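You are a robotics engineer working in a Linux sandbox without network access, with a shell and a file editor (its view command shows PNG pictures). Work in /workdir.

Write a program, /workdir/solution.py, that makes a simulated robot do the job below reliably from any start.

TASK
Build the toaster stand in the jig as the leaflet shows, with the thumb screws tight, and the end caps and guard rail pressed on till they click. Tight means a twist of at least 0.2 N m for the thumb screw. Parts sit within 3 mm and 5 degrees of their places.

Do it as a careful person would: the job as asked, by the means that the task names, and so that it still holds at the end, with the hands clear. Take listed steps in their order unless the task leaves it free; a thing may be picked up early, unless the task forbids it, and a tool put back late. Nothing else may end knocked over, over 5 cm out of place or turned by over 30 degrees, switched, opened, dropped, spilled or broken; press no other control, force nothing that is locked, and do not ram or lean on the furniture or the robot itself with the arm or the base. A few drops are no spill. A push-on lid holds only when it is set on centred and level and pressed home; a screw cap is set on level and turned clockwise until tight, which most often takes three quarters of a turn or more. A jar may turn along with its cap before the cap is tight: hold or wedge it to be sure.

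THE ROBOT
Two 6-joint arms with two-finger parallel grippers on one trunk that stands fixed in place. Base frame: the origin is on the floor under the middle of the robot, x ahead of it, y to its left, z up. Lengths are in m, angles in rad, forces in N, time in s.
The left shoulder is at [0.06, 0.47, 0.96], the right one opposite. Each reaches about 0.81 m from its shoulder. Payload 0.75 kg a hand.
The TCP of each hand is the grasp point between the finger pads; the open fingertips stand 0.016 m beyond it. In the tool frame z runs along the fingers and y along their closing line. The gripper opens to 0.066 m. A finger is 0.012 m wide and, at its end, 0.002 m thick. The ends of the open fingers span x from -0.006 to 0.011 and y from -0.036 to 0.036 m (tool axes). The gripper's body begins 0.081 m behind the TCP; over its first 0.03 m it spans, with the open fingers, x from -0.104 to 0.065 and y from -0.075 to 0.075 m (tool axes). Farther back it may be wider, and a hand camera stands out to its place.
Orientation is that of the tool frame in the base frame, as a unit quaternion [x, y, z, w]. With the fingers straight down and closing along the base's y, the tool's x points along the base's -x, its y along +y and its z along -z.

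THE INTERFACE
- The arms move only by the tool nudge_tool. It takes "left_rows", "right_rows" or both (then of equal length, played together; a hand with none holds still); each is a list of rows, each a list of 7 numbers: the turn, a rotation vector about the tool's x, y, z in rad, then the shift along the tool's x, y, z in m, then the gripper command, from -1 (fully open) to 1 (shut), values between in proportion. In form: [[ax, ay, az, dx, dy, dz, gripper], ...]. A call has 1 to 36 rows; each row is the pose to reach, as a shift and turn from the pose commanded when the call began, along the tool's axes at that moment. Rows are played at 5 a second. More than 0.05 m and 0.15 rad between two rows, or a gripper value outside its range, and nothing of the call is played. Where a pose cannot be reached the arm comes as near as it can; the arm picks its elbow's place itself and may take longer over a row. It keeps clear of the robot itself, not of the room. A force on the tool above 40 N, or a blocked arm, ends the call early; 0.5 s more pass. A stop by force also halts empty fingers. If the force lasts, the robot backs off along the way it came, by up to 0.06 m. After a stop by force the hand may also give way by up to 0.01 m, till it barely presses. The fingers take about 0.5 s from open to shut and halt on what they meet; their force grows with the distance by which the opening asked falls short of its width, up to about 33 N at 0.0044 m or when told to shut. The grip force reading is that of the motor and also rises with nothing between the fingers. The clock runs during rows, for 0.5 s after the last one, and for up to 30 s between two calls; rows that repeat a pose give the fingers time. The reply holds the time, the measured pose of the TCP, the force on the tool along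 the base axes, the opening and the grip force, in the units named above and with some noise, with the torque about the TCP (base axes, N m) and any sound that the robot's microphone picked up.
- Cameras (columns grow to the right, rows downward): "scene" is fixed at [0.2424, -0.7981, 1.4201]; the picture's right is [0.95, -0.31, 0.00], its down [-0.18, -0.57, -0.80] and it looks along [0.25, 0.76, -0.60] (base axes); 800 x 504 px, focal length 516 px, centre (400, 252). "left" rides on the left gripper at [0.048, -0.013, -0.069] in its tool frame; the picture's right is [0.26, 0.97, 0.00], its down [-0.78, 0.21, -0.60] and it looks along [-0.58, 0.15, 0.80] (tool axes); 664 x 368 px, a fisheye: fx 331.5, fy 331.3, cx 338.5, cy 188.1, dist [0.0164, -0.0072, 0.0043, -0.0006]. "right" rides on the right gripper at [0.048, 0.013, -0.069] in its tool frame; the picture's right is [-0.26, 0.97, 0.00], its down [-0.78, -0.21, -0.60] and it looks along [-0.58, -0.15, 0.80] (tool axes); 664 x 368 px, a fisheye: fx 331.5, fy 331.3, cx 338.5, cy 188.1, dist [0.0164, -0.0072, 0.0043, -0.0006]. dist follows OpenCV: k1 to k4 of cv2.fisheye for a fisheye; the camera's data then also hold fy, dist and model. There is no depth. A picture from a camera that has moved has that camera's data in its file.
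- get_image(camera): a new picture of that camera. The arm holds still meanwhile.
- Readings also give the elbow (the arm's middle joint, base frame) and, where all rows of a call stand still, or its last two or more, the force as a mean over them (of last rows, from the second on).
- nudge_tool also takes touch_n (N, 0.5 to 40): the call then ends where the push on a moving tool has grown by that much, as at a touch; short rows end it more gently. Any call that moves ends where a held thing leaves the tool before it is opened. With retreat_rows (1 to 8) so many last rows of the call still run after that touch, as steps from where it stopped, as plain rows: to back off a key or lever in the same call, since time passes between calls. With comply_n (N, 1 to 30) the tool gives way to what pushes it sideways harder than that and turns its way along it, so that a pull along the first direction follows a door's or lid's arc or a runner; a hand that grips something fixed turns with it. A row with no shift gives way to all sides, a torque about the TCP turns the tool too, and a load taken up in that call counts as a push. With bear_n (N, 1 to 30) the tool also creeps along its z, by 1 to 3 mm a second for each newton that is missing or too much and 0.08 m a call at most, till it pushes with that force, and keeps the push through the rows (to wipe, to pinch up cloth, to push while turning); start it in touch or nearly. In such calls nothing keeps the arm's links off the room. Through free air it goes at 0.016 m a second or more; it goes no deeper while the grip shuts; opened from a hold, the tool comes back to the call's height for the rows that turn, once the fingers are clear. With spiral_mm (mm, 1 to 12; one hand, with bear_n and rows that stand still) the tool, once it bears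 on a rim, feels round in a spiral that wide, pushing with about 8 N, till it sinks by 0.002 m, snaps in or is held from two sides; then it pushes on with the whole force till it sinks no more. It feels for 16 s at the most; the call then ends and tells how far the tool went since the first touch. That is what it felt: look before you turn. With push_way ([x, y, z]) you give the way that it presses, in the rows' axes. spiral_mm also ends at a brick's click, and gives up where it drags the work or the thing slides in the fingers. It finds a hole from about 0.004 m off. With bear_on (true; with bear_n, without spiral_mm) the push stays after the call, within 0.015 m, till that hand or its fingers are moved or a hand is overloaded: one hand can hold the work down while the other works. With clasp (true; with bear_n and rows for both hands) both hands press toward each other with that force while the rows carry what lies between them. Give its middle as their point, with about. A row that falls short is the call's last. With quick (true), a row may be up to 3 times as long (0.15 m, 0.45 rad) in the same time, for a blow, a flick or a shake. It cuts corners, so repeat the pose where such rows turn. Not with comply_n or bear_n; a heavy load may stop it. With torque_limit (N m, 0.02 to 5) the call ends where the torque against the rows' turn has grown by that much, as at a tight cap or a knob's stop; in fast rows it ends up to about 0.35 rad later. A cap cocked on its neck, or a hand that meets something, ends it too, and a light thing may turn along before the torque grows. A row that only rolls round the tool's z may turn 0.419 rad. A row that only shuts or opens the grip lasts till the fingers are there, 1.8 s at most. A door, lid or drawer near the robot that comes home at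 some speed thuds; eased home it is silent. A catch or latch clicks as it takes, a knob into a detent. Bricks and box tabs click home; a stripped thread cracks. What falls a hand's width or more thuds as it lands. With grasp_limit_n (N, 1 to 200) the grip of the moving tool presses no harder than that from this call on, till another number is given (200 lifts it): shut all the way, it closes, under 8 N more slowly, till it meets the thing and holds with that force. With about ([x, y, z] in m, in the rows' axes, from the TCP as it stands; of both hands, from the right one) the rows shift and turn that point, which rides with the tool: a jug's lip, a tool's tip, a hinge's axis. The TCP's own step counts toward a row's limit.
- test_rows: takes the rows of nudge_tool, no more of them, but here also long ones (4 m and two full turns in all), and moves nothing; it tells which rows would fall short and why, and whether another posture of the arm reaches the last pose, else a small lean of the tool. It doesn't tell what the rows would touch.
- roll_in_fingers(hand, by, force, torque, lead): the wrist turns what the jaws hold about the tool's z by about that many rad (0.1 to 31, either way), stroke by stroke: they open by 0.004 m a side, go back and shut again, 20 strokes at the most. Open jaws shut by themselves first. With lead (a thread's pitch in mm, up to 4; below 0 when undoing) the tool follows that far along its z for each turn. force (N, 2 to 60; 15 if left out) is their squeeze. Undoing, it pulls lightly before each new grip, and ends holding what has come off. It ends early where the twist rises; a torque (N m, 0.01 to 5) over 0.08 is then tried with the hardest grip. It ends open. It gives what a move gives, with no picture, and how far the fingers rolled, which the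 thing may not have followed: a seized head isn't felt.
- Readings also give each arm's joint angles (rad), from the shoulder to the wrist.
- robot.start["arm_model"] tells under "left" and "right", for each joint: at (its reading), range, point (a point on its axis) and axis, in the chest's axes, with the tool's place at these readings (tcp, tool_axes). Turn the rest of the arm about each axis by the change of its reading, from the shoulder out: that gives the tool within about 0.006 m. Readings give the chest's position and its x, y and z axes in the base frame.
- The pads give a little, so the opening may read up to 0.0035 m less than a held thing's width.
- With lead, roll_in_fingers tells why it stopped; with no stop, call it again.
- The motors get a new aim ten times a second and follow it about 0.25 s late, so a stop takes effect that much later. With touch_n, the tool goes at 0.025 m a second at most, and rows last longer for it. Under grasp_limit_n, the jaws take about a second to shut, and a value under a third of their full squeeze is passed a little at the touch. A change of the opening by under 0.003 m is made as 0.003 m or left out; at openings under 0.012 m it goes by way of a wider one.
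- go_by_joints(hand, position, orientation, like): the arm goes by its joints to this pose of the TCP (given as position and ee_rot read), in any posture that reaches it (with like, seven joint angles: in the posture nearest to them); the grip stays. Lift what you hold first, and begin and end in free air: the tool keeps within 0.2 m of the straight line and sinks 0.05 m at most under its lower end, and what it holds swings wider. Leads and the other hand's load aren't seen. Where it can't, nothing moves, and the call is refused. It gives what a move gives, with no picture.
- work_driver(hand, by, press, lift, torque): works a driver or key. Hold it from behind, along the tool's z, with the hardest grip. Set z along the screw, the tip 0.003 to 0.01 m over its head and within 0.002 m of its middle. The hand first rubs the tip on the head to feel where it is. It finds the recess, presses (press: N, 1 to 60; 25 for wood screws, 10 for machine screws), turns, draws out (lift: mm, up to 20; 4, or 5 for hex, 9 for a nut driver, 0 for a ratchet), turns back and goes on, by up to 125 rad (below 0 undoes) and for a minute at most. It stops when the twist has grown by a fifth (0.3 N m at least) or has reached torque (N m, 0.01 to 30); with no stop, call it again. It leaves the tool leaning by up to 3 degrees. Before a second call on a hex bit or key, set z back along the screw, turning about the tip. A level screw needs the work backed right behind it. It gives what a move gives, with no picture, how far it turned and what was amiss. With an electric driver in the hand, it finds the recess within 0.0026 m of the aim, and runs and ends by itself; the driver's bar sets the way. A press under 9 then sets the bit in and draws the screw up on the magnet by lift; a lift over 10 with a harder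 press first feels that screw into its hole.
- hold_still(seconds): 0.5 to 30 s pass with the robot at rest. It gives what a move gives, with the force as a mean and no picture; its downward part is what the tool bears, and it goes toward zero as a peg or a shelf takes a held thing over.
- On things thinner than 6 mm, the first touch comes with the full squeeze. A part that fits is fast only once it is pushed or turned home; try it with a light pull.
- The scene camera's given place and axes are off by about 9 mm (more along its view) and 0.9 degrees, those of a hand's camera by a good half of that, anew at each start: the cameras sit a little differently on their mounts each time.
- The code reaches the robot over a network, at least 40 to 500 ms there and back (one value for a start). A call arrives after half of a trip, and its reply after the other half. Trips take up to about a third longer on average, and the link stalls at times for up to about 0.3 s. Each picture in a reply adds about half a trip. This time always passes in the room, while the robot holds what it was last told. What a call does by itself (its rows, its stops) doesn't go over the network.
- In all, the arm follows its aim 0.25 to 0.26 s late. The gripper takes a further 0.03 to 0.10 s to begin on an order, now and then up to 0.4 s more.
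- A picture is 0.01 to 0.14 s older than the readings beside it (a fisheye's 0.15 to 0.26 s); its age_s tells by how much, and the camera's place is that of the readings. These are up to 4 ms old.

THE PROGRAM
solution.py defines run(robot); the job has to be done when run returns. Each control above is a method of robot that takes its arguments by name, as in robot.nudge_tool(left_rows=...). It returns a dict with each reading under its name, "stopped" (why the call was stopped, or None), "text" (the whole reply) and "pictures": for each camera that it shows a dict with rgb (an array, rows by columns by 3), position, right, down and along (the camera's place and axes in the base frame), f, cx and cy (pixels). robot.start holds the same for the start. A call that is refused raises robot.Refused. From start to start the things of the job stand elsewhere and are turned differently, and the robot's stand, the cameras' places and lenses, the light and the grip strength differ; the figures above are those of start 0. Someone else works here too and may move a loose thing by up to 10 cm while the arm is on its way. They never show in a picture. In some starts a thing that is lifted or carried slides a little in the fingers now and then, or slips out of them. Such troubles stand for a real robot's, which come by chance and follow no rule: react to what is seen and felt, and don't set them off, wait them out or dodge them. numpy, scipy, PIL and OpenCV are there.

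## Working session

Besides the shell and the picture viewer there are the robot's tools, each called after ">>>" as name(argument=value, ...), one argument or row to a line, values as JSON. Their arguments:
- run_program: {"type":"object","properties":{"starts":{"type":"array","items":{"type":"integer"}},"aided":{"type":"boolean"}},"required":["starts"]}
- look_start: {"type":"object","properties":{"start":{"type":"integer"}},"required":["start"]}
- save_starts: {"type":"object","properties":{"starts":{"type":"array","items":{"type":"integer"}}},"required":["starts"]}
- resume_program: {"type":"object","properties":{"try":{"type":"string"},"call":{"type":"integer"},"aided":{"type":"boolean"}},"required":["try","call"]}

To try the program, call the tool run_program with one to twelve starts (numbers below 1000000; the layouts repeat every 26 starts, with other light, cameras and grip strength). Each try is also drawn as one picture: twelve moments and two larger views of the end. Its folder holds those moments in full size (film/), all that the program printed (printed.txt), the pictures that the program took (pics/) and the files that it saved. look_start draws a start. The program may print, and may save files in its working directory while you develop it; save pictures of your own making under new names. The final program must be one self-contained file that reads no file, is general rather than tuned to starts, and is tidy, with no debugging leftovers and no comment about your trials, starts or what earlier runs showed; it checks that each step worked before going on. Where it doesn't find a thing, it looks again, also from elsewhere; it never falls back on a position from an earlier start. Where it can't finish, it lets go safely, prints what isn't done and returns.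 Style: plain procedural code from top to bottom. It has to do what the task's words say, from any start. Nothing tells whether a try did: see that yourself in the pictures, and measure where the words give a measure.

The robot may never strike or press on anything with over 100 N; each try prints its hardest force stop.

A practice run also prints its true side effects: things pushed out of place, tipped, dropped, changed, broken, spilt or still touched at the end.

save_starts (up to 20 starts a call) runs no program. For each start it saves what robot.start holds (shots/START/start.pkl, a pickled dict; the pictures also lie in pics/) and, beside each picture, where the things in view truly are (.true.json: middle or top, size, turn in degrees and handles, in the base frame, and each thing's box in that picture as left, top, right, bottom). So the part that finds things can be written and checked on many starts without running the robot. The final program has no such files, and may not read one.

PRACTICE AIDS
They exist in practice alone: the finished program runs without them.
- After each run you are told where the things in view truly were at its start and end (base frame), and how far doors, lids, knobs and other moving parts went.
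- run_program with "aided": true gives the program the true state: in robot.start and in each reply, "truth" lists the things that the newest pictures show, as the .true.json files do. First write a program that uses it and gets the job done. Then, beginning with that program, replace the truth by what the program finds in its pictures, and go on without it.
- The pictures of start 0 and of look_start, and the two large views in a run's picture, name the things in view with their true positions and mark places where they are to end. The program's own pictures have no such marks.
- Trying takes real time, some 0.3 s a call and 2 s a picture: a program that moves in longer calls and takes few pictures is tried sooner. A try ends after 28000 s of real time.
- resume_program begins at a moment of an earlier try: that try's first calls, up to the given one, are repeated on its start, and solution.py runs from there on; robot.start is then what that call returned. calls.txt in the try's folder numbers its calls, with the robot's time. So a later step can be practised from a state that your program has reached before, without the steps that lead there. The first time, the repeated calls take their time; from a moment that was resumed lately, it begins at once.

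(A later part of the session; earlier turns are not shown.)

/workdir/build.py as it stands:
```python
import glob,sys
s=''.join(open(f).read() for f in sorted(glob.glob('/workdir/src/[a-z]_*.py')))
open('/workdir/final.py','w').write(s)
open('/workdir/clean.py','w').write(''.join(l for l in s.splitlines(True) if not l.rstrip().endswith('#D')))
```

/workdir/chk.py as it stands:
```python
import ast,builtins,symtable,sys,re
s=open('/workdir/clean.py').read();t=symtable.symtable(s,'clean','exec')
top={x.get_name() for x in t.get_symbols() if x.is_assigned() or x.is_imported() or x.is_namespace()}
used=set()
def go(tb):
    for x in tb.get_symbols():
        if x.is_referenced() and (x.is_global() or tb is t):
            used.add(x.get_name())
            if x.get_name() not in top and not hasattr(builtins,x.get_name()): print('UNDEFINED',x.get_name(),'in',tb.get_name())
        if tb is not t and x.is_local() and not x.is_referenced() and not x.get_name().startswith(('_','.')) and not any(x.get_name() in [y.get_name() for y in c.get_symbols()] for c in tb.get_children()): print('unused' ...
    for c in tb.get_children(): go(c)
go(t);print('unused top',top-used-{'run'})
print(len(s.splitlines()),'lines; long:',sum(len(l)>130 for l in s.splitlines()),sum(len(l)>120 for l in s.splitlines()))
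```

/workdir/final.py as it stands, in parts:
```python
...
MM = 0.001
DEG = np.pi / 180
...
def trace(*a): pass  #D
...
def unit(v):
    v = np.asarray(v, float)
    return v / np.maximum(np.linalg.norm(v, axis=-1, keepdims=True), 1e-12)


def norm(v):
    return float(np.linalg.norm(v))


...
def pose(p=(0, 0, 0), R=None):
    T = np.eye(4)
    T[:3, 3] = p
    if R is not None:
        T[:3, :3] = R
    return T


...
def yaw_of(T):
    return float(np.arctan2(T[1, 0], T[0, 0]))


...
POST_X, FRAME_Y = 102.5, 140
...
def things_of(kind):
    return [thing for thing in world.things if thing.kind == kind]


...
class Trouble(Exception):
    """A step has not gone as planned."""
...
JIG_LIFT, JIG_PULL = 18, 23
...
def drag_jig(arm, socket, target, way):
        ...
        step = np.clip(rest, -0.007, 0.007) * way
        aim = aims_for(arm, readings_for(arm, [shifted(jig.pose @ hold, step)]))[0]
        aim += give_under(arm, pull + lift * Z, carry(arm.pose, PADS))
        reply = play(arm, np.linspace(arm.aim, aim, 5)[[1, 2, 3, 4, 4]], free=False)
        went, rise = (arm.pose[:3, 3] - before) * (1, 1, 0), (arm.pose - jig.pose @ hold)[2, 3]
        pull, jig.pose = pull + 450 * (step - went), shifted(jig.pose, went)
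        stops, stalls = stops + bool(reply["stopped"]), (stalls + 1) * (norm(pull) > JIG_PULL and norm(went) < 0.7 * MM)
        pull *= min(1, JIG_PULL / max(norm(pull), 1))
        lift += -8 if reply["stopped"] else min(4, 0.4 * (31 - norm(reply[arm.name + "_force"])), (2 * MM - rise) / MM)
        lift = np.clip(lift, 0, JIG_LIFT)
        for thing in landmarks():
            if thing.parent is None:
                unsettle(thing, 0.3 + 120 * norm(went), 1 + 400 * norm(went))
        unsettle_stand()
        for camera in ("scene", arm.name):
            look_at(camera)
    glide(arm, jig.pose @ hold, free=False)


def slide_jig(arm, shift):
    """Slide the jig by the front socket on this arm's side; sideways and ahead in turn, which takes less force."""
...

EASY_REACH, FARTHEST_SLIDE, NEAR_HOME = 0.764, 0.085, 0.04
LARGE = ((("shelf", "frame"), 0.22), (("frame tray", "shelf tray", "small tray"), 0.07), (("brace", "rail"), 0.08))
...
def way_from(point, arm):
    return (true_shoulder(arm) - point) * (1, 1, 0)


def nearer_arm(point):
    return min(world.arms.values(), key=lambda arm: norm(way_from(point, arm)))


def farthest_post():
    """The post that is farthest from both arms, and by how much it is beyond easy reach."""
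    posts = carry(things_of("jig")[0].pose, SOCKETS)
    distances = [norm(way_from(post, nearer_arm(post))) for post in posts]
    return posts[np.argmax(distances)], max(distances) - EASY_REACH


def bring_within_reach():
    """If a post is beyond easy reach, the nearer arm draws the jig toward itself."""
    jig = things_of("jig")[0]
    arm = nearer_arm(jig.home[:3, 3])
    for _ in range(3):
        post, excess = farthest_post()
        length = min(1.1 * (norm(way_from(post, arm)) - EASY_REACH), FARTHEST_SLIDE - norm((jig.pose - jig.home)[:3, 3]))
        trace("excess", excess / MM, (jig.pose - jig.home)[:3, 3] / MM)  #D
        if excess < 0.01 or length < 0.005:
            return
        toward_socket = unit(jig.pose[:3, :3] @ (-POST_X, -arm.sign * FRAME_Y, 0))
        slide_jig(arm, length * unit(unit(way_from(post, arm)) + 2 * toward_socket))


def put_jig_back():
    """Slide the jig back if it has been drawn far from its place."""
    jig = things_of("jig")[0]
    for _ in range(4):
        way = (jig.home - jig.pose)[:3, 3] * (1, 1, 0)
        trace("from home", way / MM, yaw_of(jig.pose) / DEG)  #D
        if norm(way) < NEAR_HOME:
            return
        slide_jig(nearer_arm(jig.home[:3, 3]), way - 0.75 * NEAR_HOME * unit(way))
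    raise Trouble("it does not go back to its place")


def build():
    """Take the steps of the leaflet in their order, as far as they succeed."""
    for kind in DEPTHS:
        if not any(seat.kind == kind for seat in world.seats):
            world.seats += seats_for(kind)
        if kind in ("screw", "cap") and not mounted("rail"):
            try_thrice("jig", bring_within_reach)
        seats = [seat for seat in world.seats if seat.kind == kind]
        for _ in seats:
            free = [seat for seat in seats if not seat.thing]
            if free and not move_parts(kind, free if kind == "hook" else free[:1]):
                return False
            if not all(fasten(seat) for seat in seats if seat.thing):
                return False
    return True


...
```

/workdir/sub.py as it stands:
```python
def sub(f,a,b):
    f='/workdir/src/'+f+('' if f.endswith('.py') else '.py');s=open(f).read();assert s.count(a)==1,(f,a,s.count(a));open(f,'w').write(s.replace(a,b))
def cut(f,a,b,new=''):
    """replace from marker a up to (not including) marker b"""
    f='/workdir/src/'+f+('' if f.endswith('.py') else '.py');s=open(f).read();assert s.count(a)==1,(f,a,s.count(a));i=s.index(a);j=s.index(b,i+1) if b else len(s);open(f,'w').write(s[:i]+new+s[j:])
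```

```bash
cd /workdir && python - <<'E'
exec(open('sub.py').read())
cut('z_job','def bring_within_reach():','def build():','''def bring_within_reach():
    """If a post is beyond easy reach, the nearer arm draws the jig toward itself; it may push the trays a little."""
    jig = things_of("jig")[0]
    arm = nearer_arm(jig.home[:3, 3])
    for _ in range(3):
        (post, excess), gone = farthest_post(), (jig.pose - jig.home)[:3, 3]
        way = unit(unit(way_from(post, arm)) + 2 * unit(jig.pose[:3, :3] @ (-POST_X, -arm.sign * FRAME_Y, 0)))
        shift = np.clip(gone + 1.2 * (norm(way_from(post, arm)) - EASY_REACH) * way, -FARTHEST_SLIDE, FARTHEST_SLIDE) - gone
        trace("excess", excess / MM, gone / MM, shift / MM)  #D
        if excess < 0.01 or norm(shift) < 0.005:
            return
        slide_jig(arm, shift)


def put_jig_back():
    """Slide the jig back if it has been drawn far from its place; sideways alone, if that is enough."""
    jig = things_of("jig")[0]
    for shares in ((0, 0.9, 0), (0.3, 0.9, 0), (0.5, 0.9, 0), None):
        way = (jig.home - jig.pose)[:3, 3]
        trace("from home", way / MM, yaw_of(jig.pose) / DEG)  #D
        if norm(way) < NEAR_HOME:
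            return
        if not shares:
            raise Trouble("it does not go back to its place")
        slide_jig(nearer_arm(jig.home[:3, 3]), way * shares)


''')
sub('z_job','EASY_REACH, FARTHEST_SLIDE, NEAR_HOME = 0.764, 0.085, 0.04','EASY_REACH, NEAR_HOME = 0.764, 0.042\nFARTHEST_SLIDE = np.array([0.064, 0.056, 0])')
sub('l_hands','''        lift += -8 if reply["stopped"] else min(4, 0.4 * (31 - norm(reply[arm.name + "_force"])), (2 * MM - rise) / MM)
        lift = np.clip(lift, 0, JIG_LIFT)
''','''        felt = np.array(reply[arm.name + "_force"])
        spare = -8 if reply["stopped"] else 4 if felt[2] > 0 else 0.4 * (31 - norm(felt))
        lift = np.clip(lift + min(4, spare, (2 * MM - rise) / MM), 0, JIG_LIFT)
''')
E
python build.py; python chk.py | grep -v '^unused '; for s in 130 106 163 142 147 150 112 148 140 155; do echo "== $s: $(tail -1 runs/039_start$s/log.txt | cut -c1-14)"; grep "TROUBLE\|!! .*stopped" runs/039_start$s/log.txt | cut -c1-110; done
```

```text
3519 lines; long: 32 102
== 130: 1850 5155/404 
876 2350/165 TROUBLE it has rolled away
941 2563/190 TROUBLE it does not go in
981 2704/193 TROUBLE it does not go in
1022 2841/196 TROUBLE it does not go in
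1026 2851/197 TROUBLE it cannot be set in as it is held
1080 2995/217 TROUBLE it has turned in the fingers
1150 3252/232 TROUBLE it does not go in
1197 3417/234 TROUBLE it does not go in
1204 3435/235 TROUBLE it cannot be set in as it is held
1343 3850/283 TROUBLE it does not go in
1375 4009/286 TROUBLE it does not go in
1403 4150/290 TROUBLE it does not go in
1409 4172/291 TROUBLE it cannot be set in as it is held
== 106: 1486 3866/316 
953 2508/188 TROUBLE it has shifted in the fingers
1386 3672/300 TROUBLE it is not where it was
== 163: 1221 3502/225 
83 332/51 !! nudge_tool stopped in row 7 (right hand): the held thing left the tool; the commanded pose is now
85 333/51 TROUBLE it has slipped out of the fingers
881 2619/158 TROUBLE it has shifted in the fingers
1104 3211/203 TROUBLE it is not where it was
== 142: 1357 3372/202 
952 2257/139 TROUBLE it is not felt to be tight
1321 3276/182 !! nudge_tool stopped in row 4 (right hand): the force on the tool passed its limit at 51 N (the
1322 3281/182 TROUBLE the fingers have met something
== 147: 1483 4081/408 
225 724/145 !! nudge_tool stopped in row 6 (right hand): the held thing left the tool; the commanded pose is n
227 726/145 TROUBLE it has slipped out of the fingers
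776 2225/220 !! nudge_tool stopped in row 6 (right hand): the held thing left the tool; the commanded pose is 
778 2226/221 TROUBLE it has slipped out of the fingers
1086 3123/270 TROUBLE it is not where it was
1173 3332/289 TROUBLE it is not where it was
1416 3914/384 TROUBLE it is not in its seat
== 150: 1345 3727/264 
991 2855/163 TROUBLE it is not where it was
998 2871/164 TROUBLE it is not where it was
1003 2882/166 TROUBLE it is not where it was
1151 3294/212 TROUBLE the fingers have missed it
1163 3322/215 TROUBLE the fingers have missed it
1174 3346/217 TROUBLE the fingers have missed it
1179 3361/218 TROUBLE it cannot be set in as it is held
== 112: 1565 4490/231 
1168 3510/161 !! nudge_tool stopped in row 6 (right hand): the force on the tool passed its limit at 40 N (the
== 148: 1406 3884/304 
244 688/59 !! nudge_tool stopped in row 12 (right hand): the force on the tool passed its limit at 40 N (the r
252 712/60 TROUBLE it has turned in the fingers
583 1635/120 TROUBLE it is not where it was
1147 3281/239 TROUBLE it is not where it was
1188 3395/259 TROUBLE it is not where it was
== 140: 1129 3035/209 
== 155: 1117 2792/216 
```

```bash
cd /workdir && cat L.sh; W=150 ./L.sh 039_start130 860 985 "bring\|view\|CK\|doubt" | head -90
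```

```text
#!/bin/bash
# L.sh RUN from to [extra grep -v pattern]
awk -v a=$2 -v b=$3 '$1>=a && $1<=b' /workdir/runs/$1/log.txt | grep -v -E "bring|find | CK |doubt|${4:-@@@}" | sed -E 's/^([0-9]+) [0-9]+\/[0-9]+/\1/; s/ cross brace//; s/ thumb screw//' | cut -c1-${W:-125}
861 before cap 16 (0.96 50) 
863 before cap 16 (0.94 55) 
866 shut 20.8 of 21.8
867 lifted 20.8
868 held 0.86 108.0 [0.0 -0.0 0.0 -0.0 -0.0 -0.2] op 20.8
868 view right (0.86 105) 
868 mouth [0.0 8.3]
868 view right (0.87 144) 
868 PLAN cap 16 stop 6.18 r t50 az91 m5 [ 0 -4  0] -> r t41 az122 m5 [ 0 -4  0]  0
871 held 0.90 83.0 [-0.0 179.1 -0.5 -46.1 0.0 12.3] op 20.7
871 view right (0.90 82) 
871 mouth [0.0 0.0]
876 put down (0.32 52) 
876 TROUBLE it has rolled away
886 PLAN cap 18 direct 3.83 r t50 az1 m9 [-6  0 19] -> r t50 az0 m9 [-6  0 19] back right end cap 0
888 before cap 18 (0.97 59) 
890 before cap 18 (0.86 92) 
892 shut 20.7 of 21.8
893 lifted 20.7
894 held 0.86 106.0 [-0.0 -0.0 0.0 -0.1 -0.0 -0.1] op 20.7
894 view right (0.85 101) 
894 mouth [0.0 8.8]
894 view right (0.84 137) 
894 PLAN cap 18 stop 4.55 r t50 az0 m5 [-5  0  0] -> r t40 az100 m9 [-5  0  0]  0
896 held 0.91 82.0 [115.3 -1.7 -137.4 -12.6 40.3 -12.9] op 20.7
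896 view right (0.91 83) 
896 mouth [0.0 0.0]
901 put down (0.93 43) 
901 PLAN cap 18 direct 2.56 r t27 az-81 m9 [-8  0 18] -> r t60 az0 m9 [-8  0 18] back right end cap 0
904 before cap 18 (0.97 43) 
906 before cap 18 (0.97 66) 
908 shut 20.7 of 21.8
909 lifted 20.7
910 held 0.96 83.0 [-0.0 0.0 -0.0 0.1 -0.0 -0.1] op 20.7
910 view right (0.96 83) 
910 mouth [0.0 0.0]
910 PLAN cap 18 direct 1.86 r t28 az-81 m5 [-7  0 17] -> r t59 az-0 m9 [-7  0 17] back right end cap 0
914 held 0.83 91.0 [-0.3 -1.6 -0.4 0.2 -0.2 -0.9] op 20.7
914 view right (0.89 82) 
914 view left (0.50 11) 
914 mouth [0.0 0.0]
917 sink 4.00 is 11.9 1.21 20.7
918 wiggled 11.9
919 wiggled 12.1
923 held 0.81 97.0 [-0.5 -2.3 -0.4 0.1 -0.3 -1.3] op 20.7
923 view right (0.88 82) 
923 view left (0.43 15) 
923 mouth [0.0 0.0]
925 view left (0.59 18) 
927 sink 4.00 is 9.42 1.51 20.7
928 wiggled 9.81
929 wiggled 9.95
933 held 0.87 102.0 [-0.4 -3.3 -0.3 2.1 -0.2 -0.0] op 20.7
933 view right (0.90 78) 
933 view left (0.75 19) 
933 mouth [0.0 0.0]
935 view left (0.64 17) 
938 sink 4.00 is 10.7 1.74 20.7
939 wiggled 10.9
940 wiggled 10.9
941 TROUBLE it does not go in
941 PLAN cap 18 direct 1.70 r t55 az-0 m5 [-7  0 19] -> r t55 az-0 m9 [-7  0 19] back right end cap 0
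945 held 0.81 99.0 [-0.4 -5.4 -0.9 1.6 -0.2 -0.0] op 20.7
945 view right (0.88 73) 
945 view left (0.65 18) 
945 mouth [0.0 0.0]
947 view left (0.76 17) 
949 view left (0.74 17) 
951 sink 4.00 is 12.3 2.00 20.7
952 wiggled 12.4
953 wiggled 12.7
957 held 0.83 100.0 [-0.7 -5.6 -1.1 0.0 -0.3 -1.1] op 20.7
957 view right (0.88 79) 
957 view left (0.64 19) 
957 mouth [0.0 0.0]
959 view left (0.62 20) 
961 view left (0.93 16) 
963 sink 4.00 is 11.4 1.94 20.7
964 wiggled 11.7
965 wiggled 11.8
969 held 0.82 99.0 [-0.2 -5.5 -0.7 0.9 -0.2 -0.4] op 20.7
969 view right (0.88 76) 
969 view left (0.47 21) 
969 mouth [0.0 0.0]
971 view left (0.42 15) 
973 view left (0.20 17) 
978 sink 4.00 is 9.31 1.78 20.7
979 wiggled 9.86
980 wiggled 9.75
981 TROUBLE it does not go in
```

```bash
cd /workdir && ls && cp -r src src_bak12 && wc -l src/*.py && ls runs | tail -20 && df -h . | tail -1
```

```text
L.sh
__pycache__
ba0.py
ba1.pkl
ba1.py
ba2.py
build.py
chk.py
clean.py
dev.py
devx.py
e1.py
e2.py
e3.py
e4.py
e5.py
e6.py
e7.py
e8.py
fake.py
final.py
fing.pkl
fing.py
fing2.py
geom.py
kin1.py
kin2.py
lg.py
mkfull.sh
pics
runs
sheet.py
shots
solution.py
src
src_bak1
src_bak10
src_bak11
src_bak2
src_bak3
src_bak4
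src_bak5
src_bak6
src_bak7
src_bak8
src_bak9
start0
sub.py
t1.py
t10.py
t11.py
t12.py
t13.py
t14.py
t15.py
t16.py
t17.py
t18.py
t19.py
t2.py
t20.py
t21.py
t3.py
t30.py
t31.py
t32.py
t33.py
t34.py
t35.py
t36.py
t37.py
t38.py
t39.py
t4.py
t40.py
t41.py
t42.py
t43.py
t44.py
t45.py
t46.py
t47.py
t48.py
t49.py
t5.py
t50.py
t51.py
t52.py
t53.py
t54.py
t55.py
t56.py
t57.py
t6.py
t60.py
t61.py
t62.py
t63.py
t64.py
t65.py
t66.py
t67.py
t68.py
t69.py
t7.py
t70.py
t71.py
t72.py
t73.py
t74.py
t75.py
t76.py
t8.py
t80.py
t81.py
t82.py
t83.py
t84.py
t85.py
t86.py
t87.py
t88.py
t89.py
t9.py
tr.py
v
   254 src/a_base.py
   136 src/b_forms.py
   255 src/c_vision.py
   125 src/d_arms.py
   355 src/e_world.py
   218 src/f_plan.py
   162 src/g_move.py
   118 src/h_look.py
   319 src/i_find.py
   380 src/j_grasp.py
    98 src/k_seats.py
   610 src/l_hands.py
   172 src/m_fasten.py
   360 src/z_job.py
  3562 total
038_start124
038_start127
038_start129
038_start137
039_start106
039_start112
039_start130
039_start140
039_start142
039_start147
039_start148
039_start149
039_start150
039_start153
039_start155
039_start163
040_start149
041_start149
042_start149
043_start149
/dev/vda        252G   13G   69G  16% /
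```

```bash
cd /workdir && cat src/l_hands.py
```

```text
# ---------------------------------------------------------------- keeping track

PADS = np.array([0.003, 0, 0.008])
JIG_LIFT, JIG_PULL = 18, 23


def landmarks():
    return [thing for thing in world.things if thing.kind not in SMALL and not in_hand(thing)]


def look_at(camera, *things, but=None):
    """Take a picture and fit the large things and these to it; gives the view."""
    return look(camera, [*(other for other in landmarks() if not any(other is thing for thing in (*things, but))), *things])


def watch(arm, thing, points, before, close=False):
    """A picture of some points of a thing from a new side, in a list that is empty if the hand finds no way to one."""
    near, far = (0.1, 0.22) if close or thing.kind in SMALL else (0.2, 0.38)
    eyes = [view.pose[:3, 3] for view in before]
    if arm.held or not (go_to_see(arm, points, near, far, eyes, 10 * DEG) or go_to_see(arm, points, far, 2 * far, eyes, 10 * DEG)):
        return []
    return [look_at(arm.name, but=thing)]


def take_views(thing, views):
    for view in views:
        measure_things(view, [thing])
        trace("view", view.camera, view.fits[thing.name], snap(view))  #D
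    take_reading(world.reading)


def doubt_between(thing, other, points):
    """How unsure the places of some of a thing's points are, sideways, as seen from another body."""
    T, rates = place(thing), rates_between(thing, other)
    sideways = [(step_at(T[:3, 3], point) @ rates)[3:5] for point in carry(T, points)]
    return max(np.sqrt(np.linalg.eigvalsh(J @ world.spread @ J.T)[-1]) for J in sideways)


def unsettle_stand():
    for thing in landmarks():
        if thing.done or thing.kind == "jig":
            unsettle(thing, 0.1, 0.4)


def slip_of(thing, turn_deg, shift_mm):
    """The spread of a held thing that may have turned about the closing line and slid between the pads."""
    tool = place(thing.parent)
    M = step_at(carry(tool, PADS), place(thing)[:3, 3]) @ both(tool[:3, :3])
    pried = 2.5 if thing.kind in ("shelf", "rail") else 1
    return M @ size_of(turn_deg * np.array([0.4 * pried, 1, 0.4]), shift_mm * np.array([1, 0.3, 1])) @ M.T


def swings_in_hand(arm, attempt):
    """Poses into which the held thing may have swung about the closing line; more of them with each attempt."""
    swings = (0, 20, -20, 45, -45, 75, -75) if arm.held.kind in SMALL else (0, 10, -10, 22, -22, 34, -34, 46, -46, 60, -60)
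    return [turned(place(arm.held), swing * DEG * arm.pose[:3, 1], carry(arm.pose, PADS)) for swing in swings[:3 + 4 * attempt]]


def best_fit(thing, views, starts, spread):
    return max((fit_near(thing, views, start, spread) for start in starts), key=lambda each: each.merit)


def see_snapped(arm):
    """A brace held by its edges has snapped flat between the pads; its holes show which way it has rolled."""
    thing, views = arm.held, [look_at(arm.name)]
    T, pads = place(thing), carry(arm.pose, PADS)
    for end in carry(T, tips_of("brace")):
        views += watch(other_arm(arm), thing, end + np.outer((0, 0.015), Z), views, close=True)
    flat = turned(T, np.arctan2(T[:3, 2] @ arm.pose[:3, 1], T[:3, 1] @ arm.pose[:3, 1]) * T[:3, 0])
    starts = [turned(flat, swing * DEG * arm.pose[:3, 1], pads) for swing in (0, 8, -8, 18, -18)]
    flat = best_fit(thing, views, starts, slip_of(thing, 6, 4)).pose
    options = [flat, turned(flat, np.pi / 2 * flat[:3, 0])]
    holes = [np.array([lay_on([view], BRACE_HOLES, T, size_of(0.1, 0.7), thing_hulls(thing))[2:] for view in views]) for T in options]
    trace("holes", holes[0].ravel(), holes[1].ravel())  #D
    thing.pose = inverse(arm.pose) @ options[int(np.argmax([(seen[:, 0] - 0.45) @ seen[:, 1] for seen in holes]))]
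    arm.width, thing.lodged = 15 * MM, False
    loosen(thing, slip_of(thing, 1.5, 1.5))
    take_views(thing, views)
    raise Trouble("it has snapped round in the fingers")


def see_mouth(cap, views):
    """A cap looks much alike from both ends; turn it over if the pictures show its mouth at the other one."""
    signs = np.zeros(2)
    for view in views:
        refresh(view)
        for k, T in enumerate((place(cap), variants("cap", place(cap))[-1])):
            fit, count = lay_on([view], CAP_MOUTH, T, size_of(0.5, 0.35), thing_hulls(cap))[2:]
            signs[k] += (fit - 0.58) * count * (count >= 20)
    take_reading(world.reading)
    trace("mouth", signs)  #D
    if signs[1] > signs[0] + 3:
        cap.pose = turned(cap.pose, np.pi * cap.pose[:3, 0], middle_of(cap.form, cap.pose))
        loosen(cap, slack_of(cap, place(cap), 1.5))
        take_views(cap, views)


def see_held(arm, views=None):
    """Find how the held thing sits in the fingers; if it seems to have shifted, the other hand looks too."""
    if arm.held.kind == "brace" and arm.width > 0.02 and arm.opening < 0.0155:
        see_snapped(arm)
    thing, views = arm.held, views or [look_at(arm.name)]
    slack = 2.5 if thing.kind in SMALL else 1.5
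    for attempt in range(4):
        best = near = fit_near(thing, views, place(thing), slip_of(thing, slack, 1.5))
        if near.fit < 0.72 and near.count >= 12:
            far = best_fit(thing, views, swings_in_hand(arm, attempt), slip_of(thing, 4 * slack, 4))
            best = far if far.fit > near.fit + 0.1 and far.merit > near.merit else near
            trace("held far", far.fit, far.count, step_between(place(thing), far.pose) * np.repeat([1 / DEG, 1 / MM], 3))  #D
        trace("held", near.fit, near.count, in_hand_text(arm))  #D
        if near.fit > 0.58 or near.count < 12 if best is near else best.fit > np.clip(near.fit + 0.2, 0.5, 0.62) and len(views) > 1:
            if best is not near:
                thing.pose = inverse(arm.pose) @ best.pose
            loosen(thing, slip_of(thing, slack, 1.5))
            take_views(thing, views)
            if thing.kind == "cap":
                see_mouth(thing, views)
            return
        for view in views[-1:]: snap(view)  #D
        if attempt < 3:
            views = views + watch(other_arm(arm), thing, carry(arm.pose, PADS), views)
    if thing.kind in SMALL:
        set_aside(arm)
    raise Trouble("it has shifted in the fingers")


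def see_rail(arm, views):
    """Find the held rail in the other hand's pictures; it rolls about its wire, which its own hand cannot see."""
    rail, T, pads = arm.held, place(arm.held), carry(arm.pose, PADS)
    roll = step_at(pads, T[:3, 3]) @ np.append(3 * DEG * T[:3, 0], (0, 0, 0))
    spread, best = slip_of(rail, 2, 1.5) + np.outer(roll, roll) + size_of(0.5, (1.5, 1.5, 3)), Record(pose=T, fit=0)
    for width in (1, 1, 2, 4) if views else ():
        starts = [turned(T, swing * arm.pose[:3, 1], pads) for swing in RANDOM.normal(0, 4 * width * DEG, 25)]
        starts = [turned(start, RANDOM.normal(0, 8 * width * DEG) * start[:3, 0], pads) for start in starts]
        best = best_fit(rail, views, [best_fit(rail, views, starts + [best.pose] * 4, spread).pose] * 8, 0.3 * spread)
        trace("rail", best.fit, best.count, step_between(T, best.pose) * np.repeat([1 / DEG, 1 / MM], 3))  #D
        if best.fit > 0.82:
            break
    if best.fit < 0.64:
        raise Trouble("it has shifted in the fingers")
    rail.pose = inverse(arm.pose) @ turned(T, step_between(T, best.pose)[:3], pads)
    loosen(rail, slack_of(rail, best.pose, 2))
    learn(rates_between(rail, mounted("shelf")[0]), step_between(place(rail), best.pose), slack_of(rail, best.pose, 0.2))


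# ---------------------------------------------------------------- taking and leaving

def go_to(arm, T):
    """Travel to a pose; if the other arm is in the way, it makes room."""
    q, other = readings_for(arm, T), other_arm(arm)
    if leeway(q) < -0.08:
        raise Trouble("it is out of reach")
    if not other.held and gap_between(arm, q) < FAR:
        park(other)
    wide = ((0.036, 800), (0.029, 2000)) if load_of(arm) > HEAVY else ()
    if not travel(arm, q, (*wide, (0.025, 400), (0.019, 1200), (0.013, 1200))):
        if not other.held:
            park(other)
        if not travel(arm, q, ((0.013, 1200), (0.008, 2400))):
            raise Trouble("there is no way there")


def approach(arm, target, back, tolerance):
    """Bring the pads to a pose, or to some way before it, along the fingers."""
    return bring(arm, backed(target, back), [PADS], target[:3, 2], tolerance, 3)


def close_on(thing, grip):
    """Go for a thing and shut the fingers on it."""
    arm, opening = grip.arm, grip.width + 2 * grip.margin
    arm.grip = grip_for(opening)
    go_to(arm, backed(place(thing) @ grip.tool, BACK_OFF))
    if in_hand(thing):
        loosen(thing, slip_of(thing, 1.5, 1.5))
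    else:
        unsettle(thing, 1.5 if thing.kind in SMALL else 0.4, 1.5)
    for back, tolerance in ((0.02, 1.5 * MM), (0, 1.2 * MM)):
        view = look_at(arm.name, thing)
        trace("before", thing.name, view.fits[thing.name], snap(view))  #D
        if belies(view, thing):
            trouble = "it is not where it was"
            break
        if not approach(arm, place(thing) @ grip.tool, back, tolerance):
            trouble = "the fingers have met something"
            break
    else:
        set_grip(arm, 1.0)
        arm.width, arm.grip_cost, trouble = grip.width, grip.cost, "the fingers have missed it"
        trace("shut", arm.opening / MM, "of", grip.width / MM)  #D
        if max(grip.width - 4.5 * MM, 0.3 * grip.width) < arm.opening < grip.width + 1.6 * MM:
            return
        set_grip(arm, grip_for(max(opening, arm.opening + 0.006)))
    glide(arm, backed(place(thing) @ grip.tool, BACK_OFF))
    if not in_hand(thing) and thing.kind != "jig":
        forget(thing)
    raise Trouble(trouble)


def note_held(arm, thing, grip):
    """The fingers have drawn the thing between them."""
    attach(thing, arm)
    arm.held, arm.borne, wanted = thing, 1.0, inverse(grip.tool)
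    loosen(thing, slip_of(thing, 1.5, 1))
    step = step_at(thing.pose[:3, 3], PADS) @ step_between(thing.pose, wanted)
    rates = np.zeros((3, len(world.spread)))
    rates[:, thing.slot] = step_at(thing.pose[:3, 3], PADS)[[0, 2, 4]]
    world.spread[thing.slot, thing.slot] += np.diag([step[0], 0, step[2], 0, step[4], 0]) ** 2
    learn(rates, step[[0, 2, 4]], np.diag([1.5 * DEG, 1.5 * DEG, 0.5 * MM]) ** 2)
    thing.G0 = (arm, thing.pose.copy())  #D


def let_go(arm, opening, parent=None, spread=None):
    """Open the fingers, wider where there is room, and back off along them."""
    thing, way = arm.held, np.array([backed(arm.pose, share * BACK_OFF) for share in (0, 0.5, 1)])
    if room_gap(hand_at(arm, way, np.full(3, opening + 0.02)), obstacles([thing])).min() > 8 * MM:
        opening += 0.02
    if thing:
        attach(thing, parent)
        loosen(thing, size_of(1.5, 1.5) if spread is None else spread, middle_of(thing.form, place(thing)))
    arm.held = None
    set_grip(arm, grip_for(opening))
    glide(arm, backed(arm.pose, BACK_OFF))


def wiggle(arm, start, target, radius, twist=0.0):
    """Go from one pose to another in a widening and narrowing spiral."""
    step, shares = step_between(start, target), np.linspace(0, 1, 24)
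    sizes, angles = np.sin((0.25 + 0.75 * shares) * np.pi), 23 * shares * np.pi / 4
    poses = [moved(start, share * step + size * np.array([0, 0, twist * np.sin(0.6 * a), radius * np.cos(a), radius * np.sin(a), 0]))
             for share, size, a in zip(shares, sizes, angles)]
    follow(arm, readings_for(arm, poses), free=False)


def way_out(thing):
    """The first shift that lifts a thing most freely from among the others."""
    arm, placed = in_hand(thing), obstacles([thing])
    ways = [Z, unit(0.1 * Z - arm.pose[:3, 2])] + [unit((np.cos(a), np.sin(a), rise)) for rise in (2, 0.8) for a in np.arange(8) * np.pi / 4]
    balls = np.vstack([placed_balls(place(thing), thing.form.balls), placed_balls(arm.pose, hand_balls(arm, arm.opening))])
    before = room_gap(balls[:, None], placed)
    steps = np.linspace(0.15, 1, 7) * PICK_LIFTS[thing.kind]
    rubbing = [np.maximum(np.minimum(before, 2 * MM) - room_gap((balls + np.append(way, 0) * steps[:, None, None])[:, :, None], placed),
                          0).max(1).sum() + 0.01 * (1 - way[2]) for way in ways]
    return ways[int(np.argmin(rubbing))] * PICK_LIFTS[thing.kind]


def comes_along(arm, tray, height):
    """Whether a tray has risen with the part that is being drawn out of it."""
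    unsettle(tray, 0.4, 1.5)
    views, T = [look_at(arm.name)], place(tray)
    M = step_at(middle_of(arm.held.form, place(arm.held)), T[:3, 3])
    lying = fit_near(tray, views, T, slack_of(tray, T, 1))
    risen = lying if lying.fit > 0.72 else fit_near(tray, views, raised(T, 0.8 * height), M @ size_of(250 * height, 300 * height) @ M.T)
    trace("tray", lying.fit, lying.count, risen.fit, snap(views[0]))  #D
    return risen.fit > max(lying.fit + 0.1, 0.6)


def draw_out(arm, bearer):
    """Lift the held part out of its hole; if it binds there, set it back and shake it loose."""
    thing, start, tray = arm.held, arm.pose, bearer if "tray" in bearer.kind else None
    for radius in np.array([2.5 * (thing.kind == "rail" or not tray), 2.5, 3.5, 4.5]) * MM:
        last = start
        for height in (0.011, 0.024):
            if radius:
                wiggle(arm, last, raised(start, height), radius, 1.5 * DEG)
            else:
                glide(arm, raised(start, height), speed=0.2)
            last = raised(start, height)
            if tray and comes_along(arm, tray, height):
                break
        else:
            return glide(arm, raised(start, PICK_LIFTS[thing.kind]), speed=0.25)
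        glide(arm, start, speed=0.15, free=False)
    let_go(arm, arm.width + 2 * MARGINS[-1], tray)
    raise Trouble("it sticks in its tray")


def draw_forth(shelf, grip):
    """Draw the shelf along its tray to where the fingers can come straight down on its pocket."""
    arm, tray = grip.arm, shelf.parent
    close_on(shelf, grip)
    start = shelf.home = place(shelf)
    note_held(arm, shelf, grip)
    arm.borne, hold = 0.4, inverse(shelf.pose)
    glide(arm, raised(start, 0.004) @ hold, raised(drawn_forth(start), 0.004) @ hold, speed=0.15, free=False)
    arm.borne = 0.0
    glide(arm, drawn_forth(start) @ hold, speed=0.15, free=False)
    let_go(arm, grip.width + 2 * grip.margin)
    set_place(shelf, drawn_forth(start), size_of((0.2, 0.2, 3), (4, 4, 0.4)))
    if tray:
        unsettle(tray, 0.5, 2)
    if not shows(look_at(arm.name), shelf):
        forget(shelf)
        raise Trouble("it has not come along")


def rake(thing, plan):
    """Press the tips of the shut fingers lightly on a thing and drag it along."""
    arm, shift = plan.first.arm, plan.to.pose[:3, 3] - place(thing)[:3, 3]
    arm.grip, thing.raked = 1.0, thing.raked + 1
    go_to(arm, backed(place(thing) @ plan.first.tool, BACK_OFF))
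    unsettle(thing, 1.5, 1.5)
    if not belies(look_at(arm.name, thing), thing):
        T = place(thing) @ plan.first.tool
        approach(arm, raised(T, 0.003), 0, 1.5 * MM)
        glide(arm, raised(T, -0.004), shifted(raised(T, -0.004), shift), shifted(raised(T, 0.004), shift), speed=0.15, free=False)
        glide(arm, backed(arm.pose, BACK_OFF))
        set_place(thing, shifted(place(thing), shift), size_of((1, 1, 10), (4, 4, 0.5)), thing.parent)
    arm.grip = -1.0
    forget(thing)


def drag_jig(arm, socket, target, way):
    """Draw the held jig along a way till a socket is abreast of a place, in short steps and watching it.

    The hand bears as much of the jig's weight as it can without lifting it or being stopped by force.
    """
    jig, pull, lift, stops, stalls = things_of("jig")[0], np.zeros(3), 0.0, 0, 0
    hold = inverse(jig.pose) @ arm.pose
    for _ in range(40):
        rest, before = (target - carry(jig.pose, socket)) @ way, arm.pose[:3, 3]
        trace("slide", (target - carry(jig.pose, socket)) / MM, pull, lift, yaw_of(jig.pose) / DEG, np.array(world.reading[arm.name + "_force"]), (arm.pose - jig.pose @ hold)[2, 3] / MM)  #D
        if abs(rest) < 3 * MM or arm.opening < 0.02 or stops > 1 or stalls > 2:
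            break
        step = np.clip(rest, -0.007, 0.007) * way
        aim = aims_for(arm, readings_for(arm, [shifted(jig.pose @ hold, step)]))[0]
        aim += give_under(arm, pull + lift * Z, carry(arm.pose, PADS))
        reply = play(arm, np.linspace(arm.aim, aim, 5)[[1, 2, 3, 4, 4]], free=False)
        went, rise = (arm.pose[:3, 3] - before) * (1, 1, 0), (arm.pose - jig.pose @ hold)[2, 3]
        pull, jig.pose = pull + 450 * (step - went), shifted(jig.pose, went)
        stops, stalls = stops + bool(reply["stopped"]), (stalls + 1) * (norm(pull) > JIG_PULL and norm(went) < 0.7 * MM)
        pull *= min(1, JIG_PULL / max(norm(pull), 1))
        felt = np.array(reply[arm.name + "_force"])
        spare = -8 if reply["stopped"] else 4 if felt[2] > 0 else 0.4 * (31 - norm(felt))
        lift = np.clip(lift + min(4, spare, (2 * MM - rise) / MM), 0, JIG_LIFT)
        for thing in landmarks():
            if thing.parent is None:
                unsettle(thing, 0.3 + 120 * norm(went), 1 + 400 * norm(went))
        unsettle_stand()
        for camera in ("scene", arm.name):
            look_at(camera)
    glide(arm, jig.pose @ hold, free=False)


def slide_jig(arm, shift):
    """Slide the jig by the front socket on this arm's side; sideways and ahead in turn, which takes less force."""
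    jig, socket = things_of("jig")[0], np.array([-POST_X, -arm.sign * FRAME_Y, 30]) * MM
    for world.boldness in range(3):
        if plan := drawing_plan(jig, [jig.pose], grips_of("jig").tools[:, 1, 3] * socket[1] > 0):
            break
    else:
        raise Trouble("its socket is out of reach")
    arm, target = plan.first.arm, carry(jig.pose, socket) + shift
    close_on(jig, plan.first)
    for way in (Y, X):
        drag_jig(arm, socket, target, way)
    let_go(arm, plan.first.width + 2 * plan.first.margin)
    unsettle(jig, 0.3, 1)
    look_at(arm.name)


def tip_up(arm):
    """Raise the shelf by its pocket till it all but hangs from the fingers, then lift it."""
    tools = tipping(place(arm.held)) @ inverse(arm.held.pose)
    arm.borne = 0.5
    follow(arm, paced(arm, [arm.q, *readings_for(arm, raised(tools[1:-1], -MM))], 0.4), free=False)
    arm.borne = 1.0
    glide(arm, tools[-1], speed=0.25)


def pick_up(thing, grip):
    arm, bearer = grip.arm, thing.parent
    close_on(thing, grip)
    thing.home, loose = place(thing), lies_loose(thing)
    note_held(arm, thing, grip)
    if thing.kind == "shelf":
        tip_up(arm)
    elif loose:
        glide(arm, shifted(arm.pose, way_out(thing)), speed=0.25)
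    elif bearer and (thing.lodged or thing.kind in ("rail", "screw", "hook")):
        draw_out(arm, bearer)
    else:
        glide(arm, raised(arm.pose, PICK_LIFTS[thing.kind]), speed=0.25)
    trace("lifted", arm.opening / MM)  #D
    for other in world.things:
        if not other.done and other is not thing and norm(middle_of(other.form, place(other)) - thing.home[:3, 3]) < 0.2:
            unsettle(other, 0.3, 1.2 if other is bearer else 0.5)
    see_held(arm)


def carry_to(arm, T):
    go_to(arm, T @ inverse(arm.held.pose))


def pass_over(thing, plan):
    """Pass a thing from one hand to the other in the air."""
    giver, taker = plan.first.arm, plan.last.arm
    carry_to(giver, plan.to.pose)
    views = [look_at(giver.name)]
    if thing.kind == "shelf":
        views += watch(taker, thing, carry(place(thing), [plan.last.tool[:3, 3], thing.form.centre]), [])
    see_held(giver, views)
    grip = Record(**{**vars(plan.last), "margin": MARGINS[thing.kind in SMALL]})
    close_on(thing, grip)
    giver.held = None
    set_grip(giver, grip_for(giver.width + 2 * grip.margin))
    note_held(taker, thing, grip)
    glide(giver, backed(giver.pose, BACK_OFF))
    park(giver)
    see_held(taker)


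def put_down(arm, T, margin):
    """Leave the held thing at rest in a pose."""
    thing = arm.held
    carry_to(arm, raised(T, 0.03))
    see_held(arm)
    bring(arm, raised(T, 0.008) @ inverse(thing.pose), thing.pose[None, :3, 3], -Z, 2 * MM, 2)
    glide(arm, raised(T, -0.001) @ inverse(thing.pose), free=False)
    let_go(arm, arm.width + 2 * margin, spread=size_of(6, 3))
    thing.lodged, thing.moves = False, thing.moves + 1
    view = look_at(arm.name, thing)
    trace("put down", view.fits[thing.name], snap(view))  #D
    if not shows(view, thing):
        forget(thing)
        raise Trouble("it has rolled away")
    note_bearers()


def hand_back(arm):
    """Pass the shelf to the other hand, which takes it by a pocket."""
    grips = grips_with_own(arm)
    start, end = costs_in_place(arm, grips, np.arange(len(grips.costs)) == 0), costs_in_place(other_arm(arm), grips, grips.widths < 16 * MM)
    plan = cheapest(hand_over_plan(arm.held, grips, arm, start, end) for _ in range(3))
    if not plan:
        raise Trouble("the other hand cannot take it")
    trace("PLAN back", plan_text(arm.held, plan))  #D
    pass_over(arm.held, plan)


def set_aside(arm):
    """Be rid of the held thing: a small one is let go just over a free floor, another goes back the way it came."""
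    thing, spots = arm.held, np.array(floor_spots())
    if thing.kind == "shelf" and arm.width > 16 * MM:
        return hand_back(arm)
    if thing.kind in SMALL and len(spots):
        turns = Rotation.random(2500, rng=RANDOM).as_matrix()
        poses, above, beside = laid_at(thing, spots[RANDOM.integers(len(spots), size=len(turns))], turns)
        costs = 60 * (turns @ thing.form.centre)[:, 2] - 60 * (turns @ thing.form.corners.T)[:, 2].min(1)
        costs += 6 * ramp(above, 0.012, 0.004) + 9 * (beside < MM)
        tools = raised(poses, 0.002) @ inverse(thing.pose)
        for _ in range(8):
            tight = room_gap(hand_at(arm, tools, np.full(len(tools), arm.opening + 0.016)), obstacles([thing])) < 2.5 * MM
            tools[tight, 2, 3] += 0.002
            costs += 0.6 * tight
        costs += 9 * tight + reach_cost(arm, 0, tools, raised(tools, 0.03), backed(tools, BACK_OFF))
        go_to(arm, raised(tools[costs.argmin()], 0.03))
        glide(arm, tools[costs.argmin()], speed=0.2, free=False)
    else:
        way = tipping(thing.home)[::-1] if thing.kind == "shelf" else [raised(thing.home, PICK_LIFTS[thing.kind]), thing.home]
        carry_to(arm, way[0])
        glide(arm, *(T @ inverse(thing.pose) for T in way[1:]), speed=0.2, free=False)
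    let_go(arm, arm.opening + 0.016)
    forget(thing)


# ---------------------------------------------------------------- fitting a part into its seat

def gauge(arm, seat):
    """Look, also with the other hand, until it is sure enough how the held part stands to its seat."""
    thing, other, tips = arm.held, other_arm(arm), tips_of(seat.kind)
    points = np.vstack([carry(place(thing), tips), carry(raised(goal_of(seat), DEPTHS[thing.kind]), tips)])
    views = [look_at(arm.name)]
    views += watch(other, thing, points, views)
    if seat.kind == "rail" or seat.kind == "brace" and arm.width > 0.02:
        for end in ends_of(seat.kind, raised(goal_of(seat), DEPTHS[seat.kind])) * 2:
            views += watch(other, thing, end, views, close=True)
    if seat.kind == "rail":
        return see_rail(arm, views[1:])
    see_held(arm, views)
    for _ in range(2):
        trace("doubt", doubt_between(thing, seat.base, tips) / MM)  #D
        if doubt_between(thing, seat.base, tips) > (0.8 if thing.kind in SMALL else 0.6) * MM:
            more = watch(other, thing, points, views)
            take_views(thing, more)
            views += more


def height_over(thing, goal):
    tips = tips_of(thing.kind)
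    return carry(inverse(goal) @ place(thing), tips)[:, 2].mean() - tips[:, 2].mean()


def sink(arm, seat, turns):
    """Lower the held part into its seat; False if it stays on top."""
    thing, depth, opening = arm.held, DEPTHS[seat.kind], arm.opening
    goal = goal_of(seat, turns)
    tips = carry(thing.pose, tips_of(thing.kind))

    def tool_at(height):
        return raised(goal, height) @ inverse(thing.pose)

    bring(arm, tool_at(depth + 0.004), tips, -Z, 0.9 * MM, 5)
    height, lowest = depth + 0.004, seat.rest - 3 * MM
    while height > lowest:
        lower = max(height - (0.01 if height > depth else 0.008), lowest)
        if not glide(arm, tool_at(lower), start=tool_at(height), speed=0.15, free=False):
            return False
        height = lower
        trace("sink", height / MM, "is", height_over(thing, goal) / MM, off_target(arm, tool_at(height), tips, -Z)[0] / MM, arm.opening / MM)  #D
        for radius in (2.5 * MM, 4.5 * MM, None):
            if arm.opening < opening - 3.5 * MM:
                return False
            if height_over(thing, goal) < max(height, seat.rest) + 3.5 * MM:
                break
            if radius is None:
                return False
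            wiggle(arm, tool_at(height), tool_at(height), radius, 0.3 * radius / max(np.ptp(tips, axis=0).max() / 2, 0.02))
            trace("wiggled", height_over(thing, goal) / MM)  #D
        if thing.kind == "shelf" and height > 0.012 and off_target(arm, tool_at(height), tips, -Z)[0] > 1.8 * MM:
            bring(arm, tool_at(height), tips, -Z, 1.5 * MM, 2)
    return True


def misfit(seat, T):
    """How far a part at this pose is from its seat, where 1 is the most that may be."""
    steps = np.array([step_between(goal_of(seat, k), T) for k in range(TURNS.get(seat.kind, 1))])
    if not seat.fast:
        steps[:, 5] -= np.clip(steps[:, 5], 0, seat.rest)
    if seat.kind == "screw":
        steps[:, 2] = 0
    leaning = np.linalg.norm(steps[:, :3], axis=1) / ((12 if seat.kind in SMALL else 4.5) * DEG)
    return np.maximum(leaning, np.linalg.norm(steps[:, 3:], axis=1) / (2.8 * MM)).min()


def whereabouts(thing, seat, turns, views):
    """Where the pictures show a part: in its seat, unless another pose fits them clearly better."""
    goal, depth = raised(goal_of(seat, turns), seat.rest * (not seat.fast)), DEPTHS[seat.kind]
    best = fit_near(thing, views, goal, slack_of(thing, goal, 0.8))
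    best.astray = False
    if best.fit < 0.88:
        starts = [place(thing), raised(goal, depth / 3), raised(goal, 0.8 * depth)]
        if seat.kind == "rail":
            for side, tip in itertools.product(SIDES, carry(goal, tips_of("rail"))):
                starts += [turned(goal, side * 3 * DEG * Z, tip), turned(goal, side * 10 * DEG * goal[:3, 0], tip + 0.061 * Z)]
        stray = best_fit(thing, views, starts, slack_of(thing, goal, 4))
        stray.astray = misfit(seat, stray.pose) > 1
        trace("where", best.fit, best.count, "stray", stray.fit, stray.count, step_between(goal, stray.pose) * np.repeat([1 / DEG, 1 / MM], 3))  #D
        if stray.fit > max(best.fit + 0.06, 0.6) and stray.merit > best.merit:
            best = stray
    best.seated = best.fit > 0.58 and not best.astray
    return best


def has_gone_astray(arm, seat, turns):
    """Whether the held part is seen beside its seat; the other hand looks at a brace's far end and at both of the rail's."""
    thing, views = arm.held, [look_at(name) for name in HANDS if name != arm.name or seat.kind != "rail"]
    ends = sorted(ends_of(seat.kind, goal_of(seat)), key=lambda end: -norm(end[0] - arm.pose[:3, 3]))
    for end in ends[:{"brace": 1, "rail": 2}.get(seat.kind, 0)]:
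        views += watch(other_arm(arm), thing, end, [], close=True)
        snap(views[-1])  #D
    found = whereabouts(thing, seat, turns, views)
    return found.astray or found.fit < 0.5 and found.count > 100


def lift_off(arm, seat, turns):
    """Raise the held part till it is clear of its seat."""
    glide(arm, raised(arm.pose, DEPTHS[seat.kind] + 0.012 - height_over(arm.held, goal_of(seat, turns))), free=False)


def set_in(arm, seat, turns):
    """Bring the held part over its seat and lower it in."""
    thing, clicks, planned = arm.held, world.clicks, arm.held.pose
    carry_to(arm, raised(goal_of(seat, turns), hover_of(seat.kind)))
    mark_point("hover")  #D
    for _ in range(3):
        gauge(arm, seat)
        if norm(step_between(planned, thing.pose)[:3]) > (15 if thing.kind in SMALL else 8) * DEG:
            raise Trouble("it has turned in the fingers")
        sunk = sink(arm, seat, turns)
        unsettle_stand()
        if world.clicks > clicks or sunk and not has_gone_astray(arm, seat, turns):
            return
        lift_off(arm, seat, turns)
    raise Trouble("it does not go in")


def seen_in(arm, thing, seat, turns):
    """Look whether a part that has been let go is in its seat, and from other sides if that is in doubt.

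    A hook's head looks much alike from all sides, so its wire has to be seen as well.
    """
    hook, views = seat.kind == "hook", [look_at(name, but=thing) for name in HANDS]
    points = carry(goal_of(seat), HOOK_POINTS if hook else np.vstack([tips_of(seat.kind), thing.form.centre]))
    if hook:
        views = watch(arm, thing, points, views) or views
    for watcher in (arm, other_arm(arm), None):
        found = whereabouts(thing, seat, turns, views)
        if found.seated and found.fit > 0.74 * hook or not watcher:
            break
        views += watch(watcher, thing, points, views)
    trace("seen", seat.name, found.fit, found.count, found.seated)  #D
    if found.fit > 0.58 + 0.06 * hook:
        set_place(thing, found.pose, slack_of(thing, found.pose, 1), seat.base)
        take_views(thing, views)
        return found.seated
    for view in views: snap(view)  #D
    forget(thing)
    return False
```

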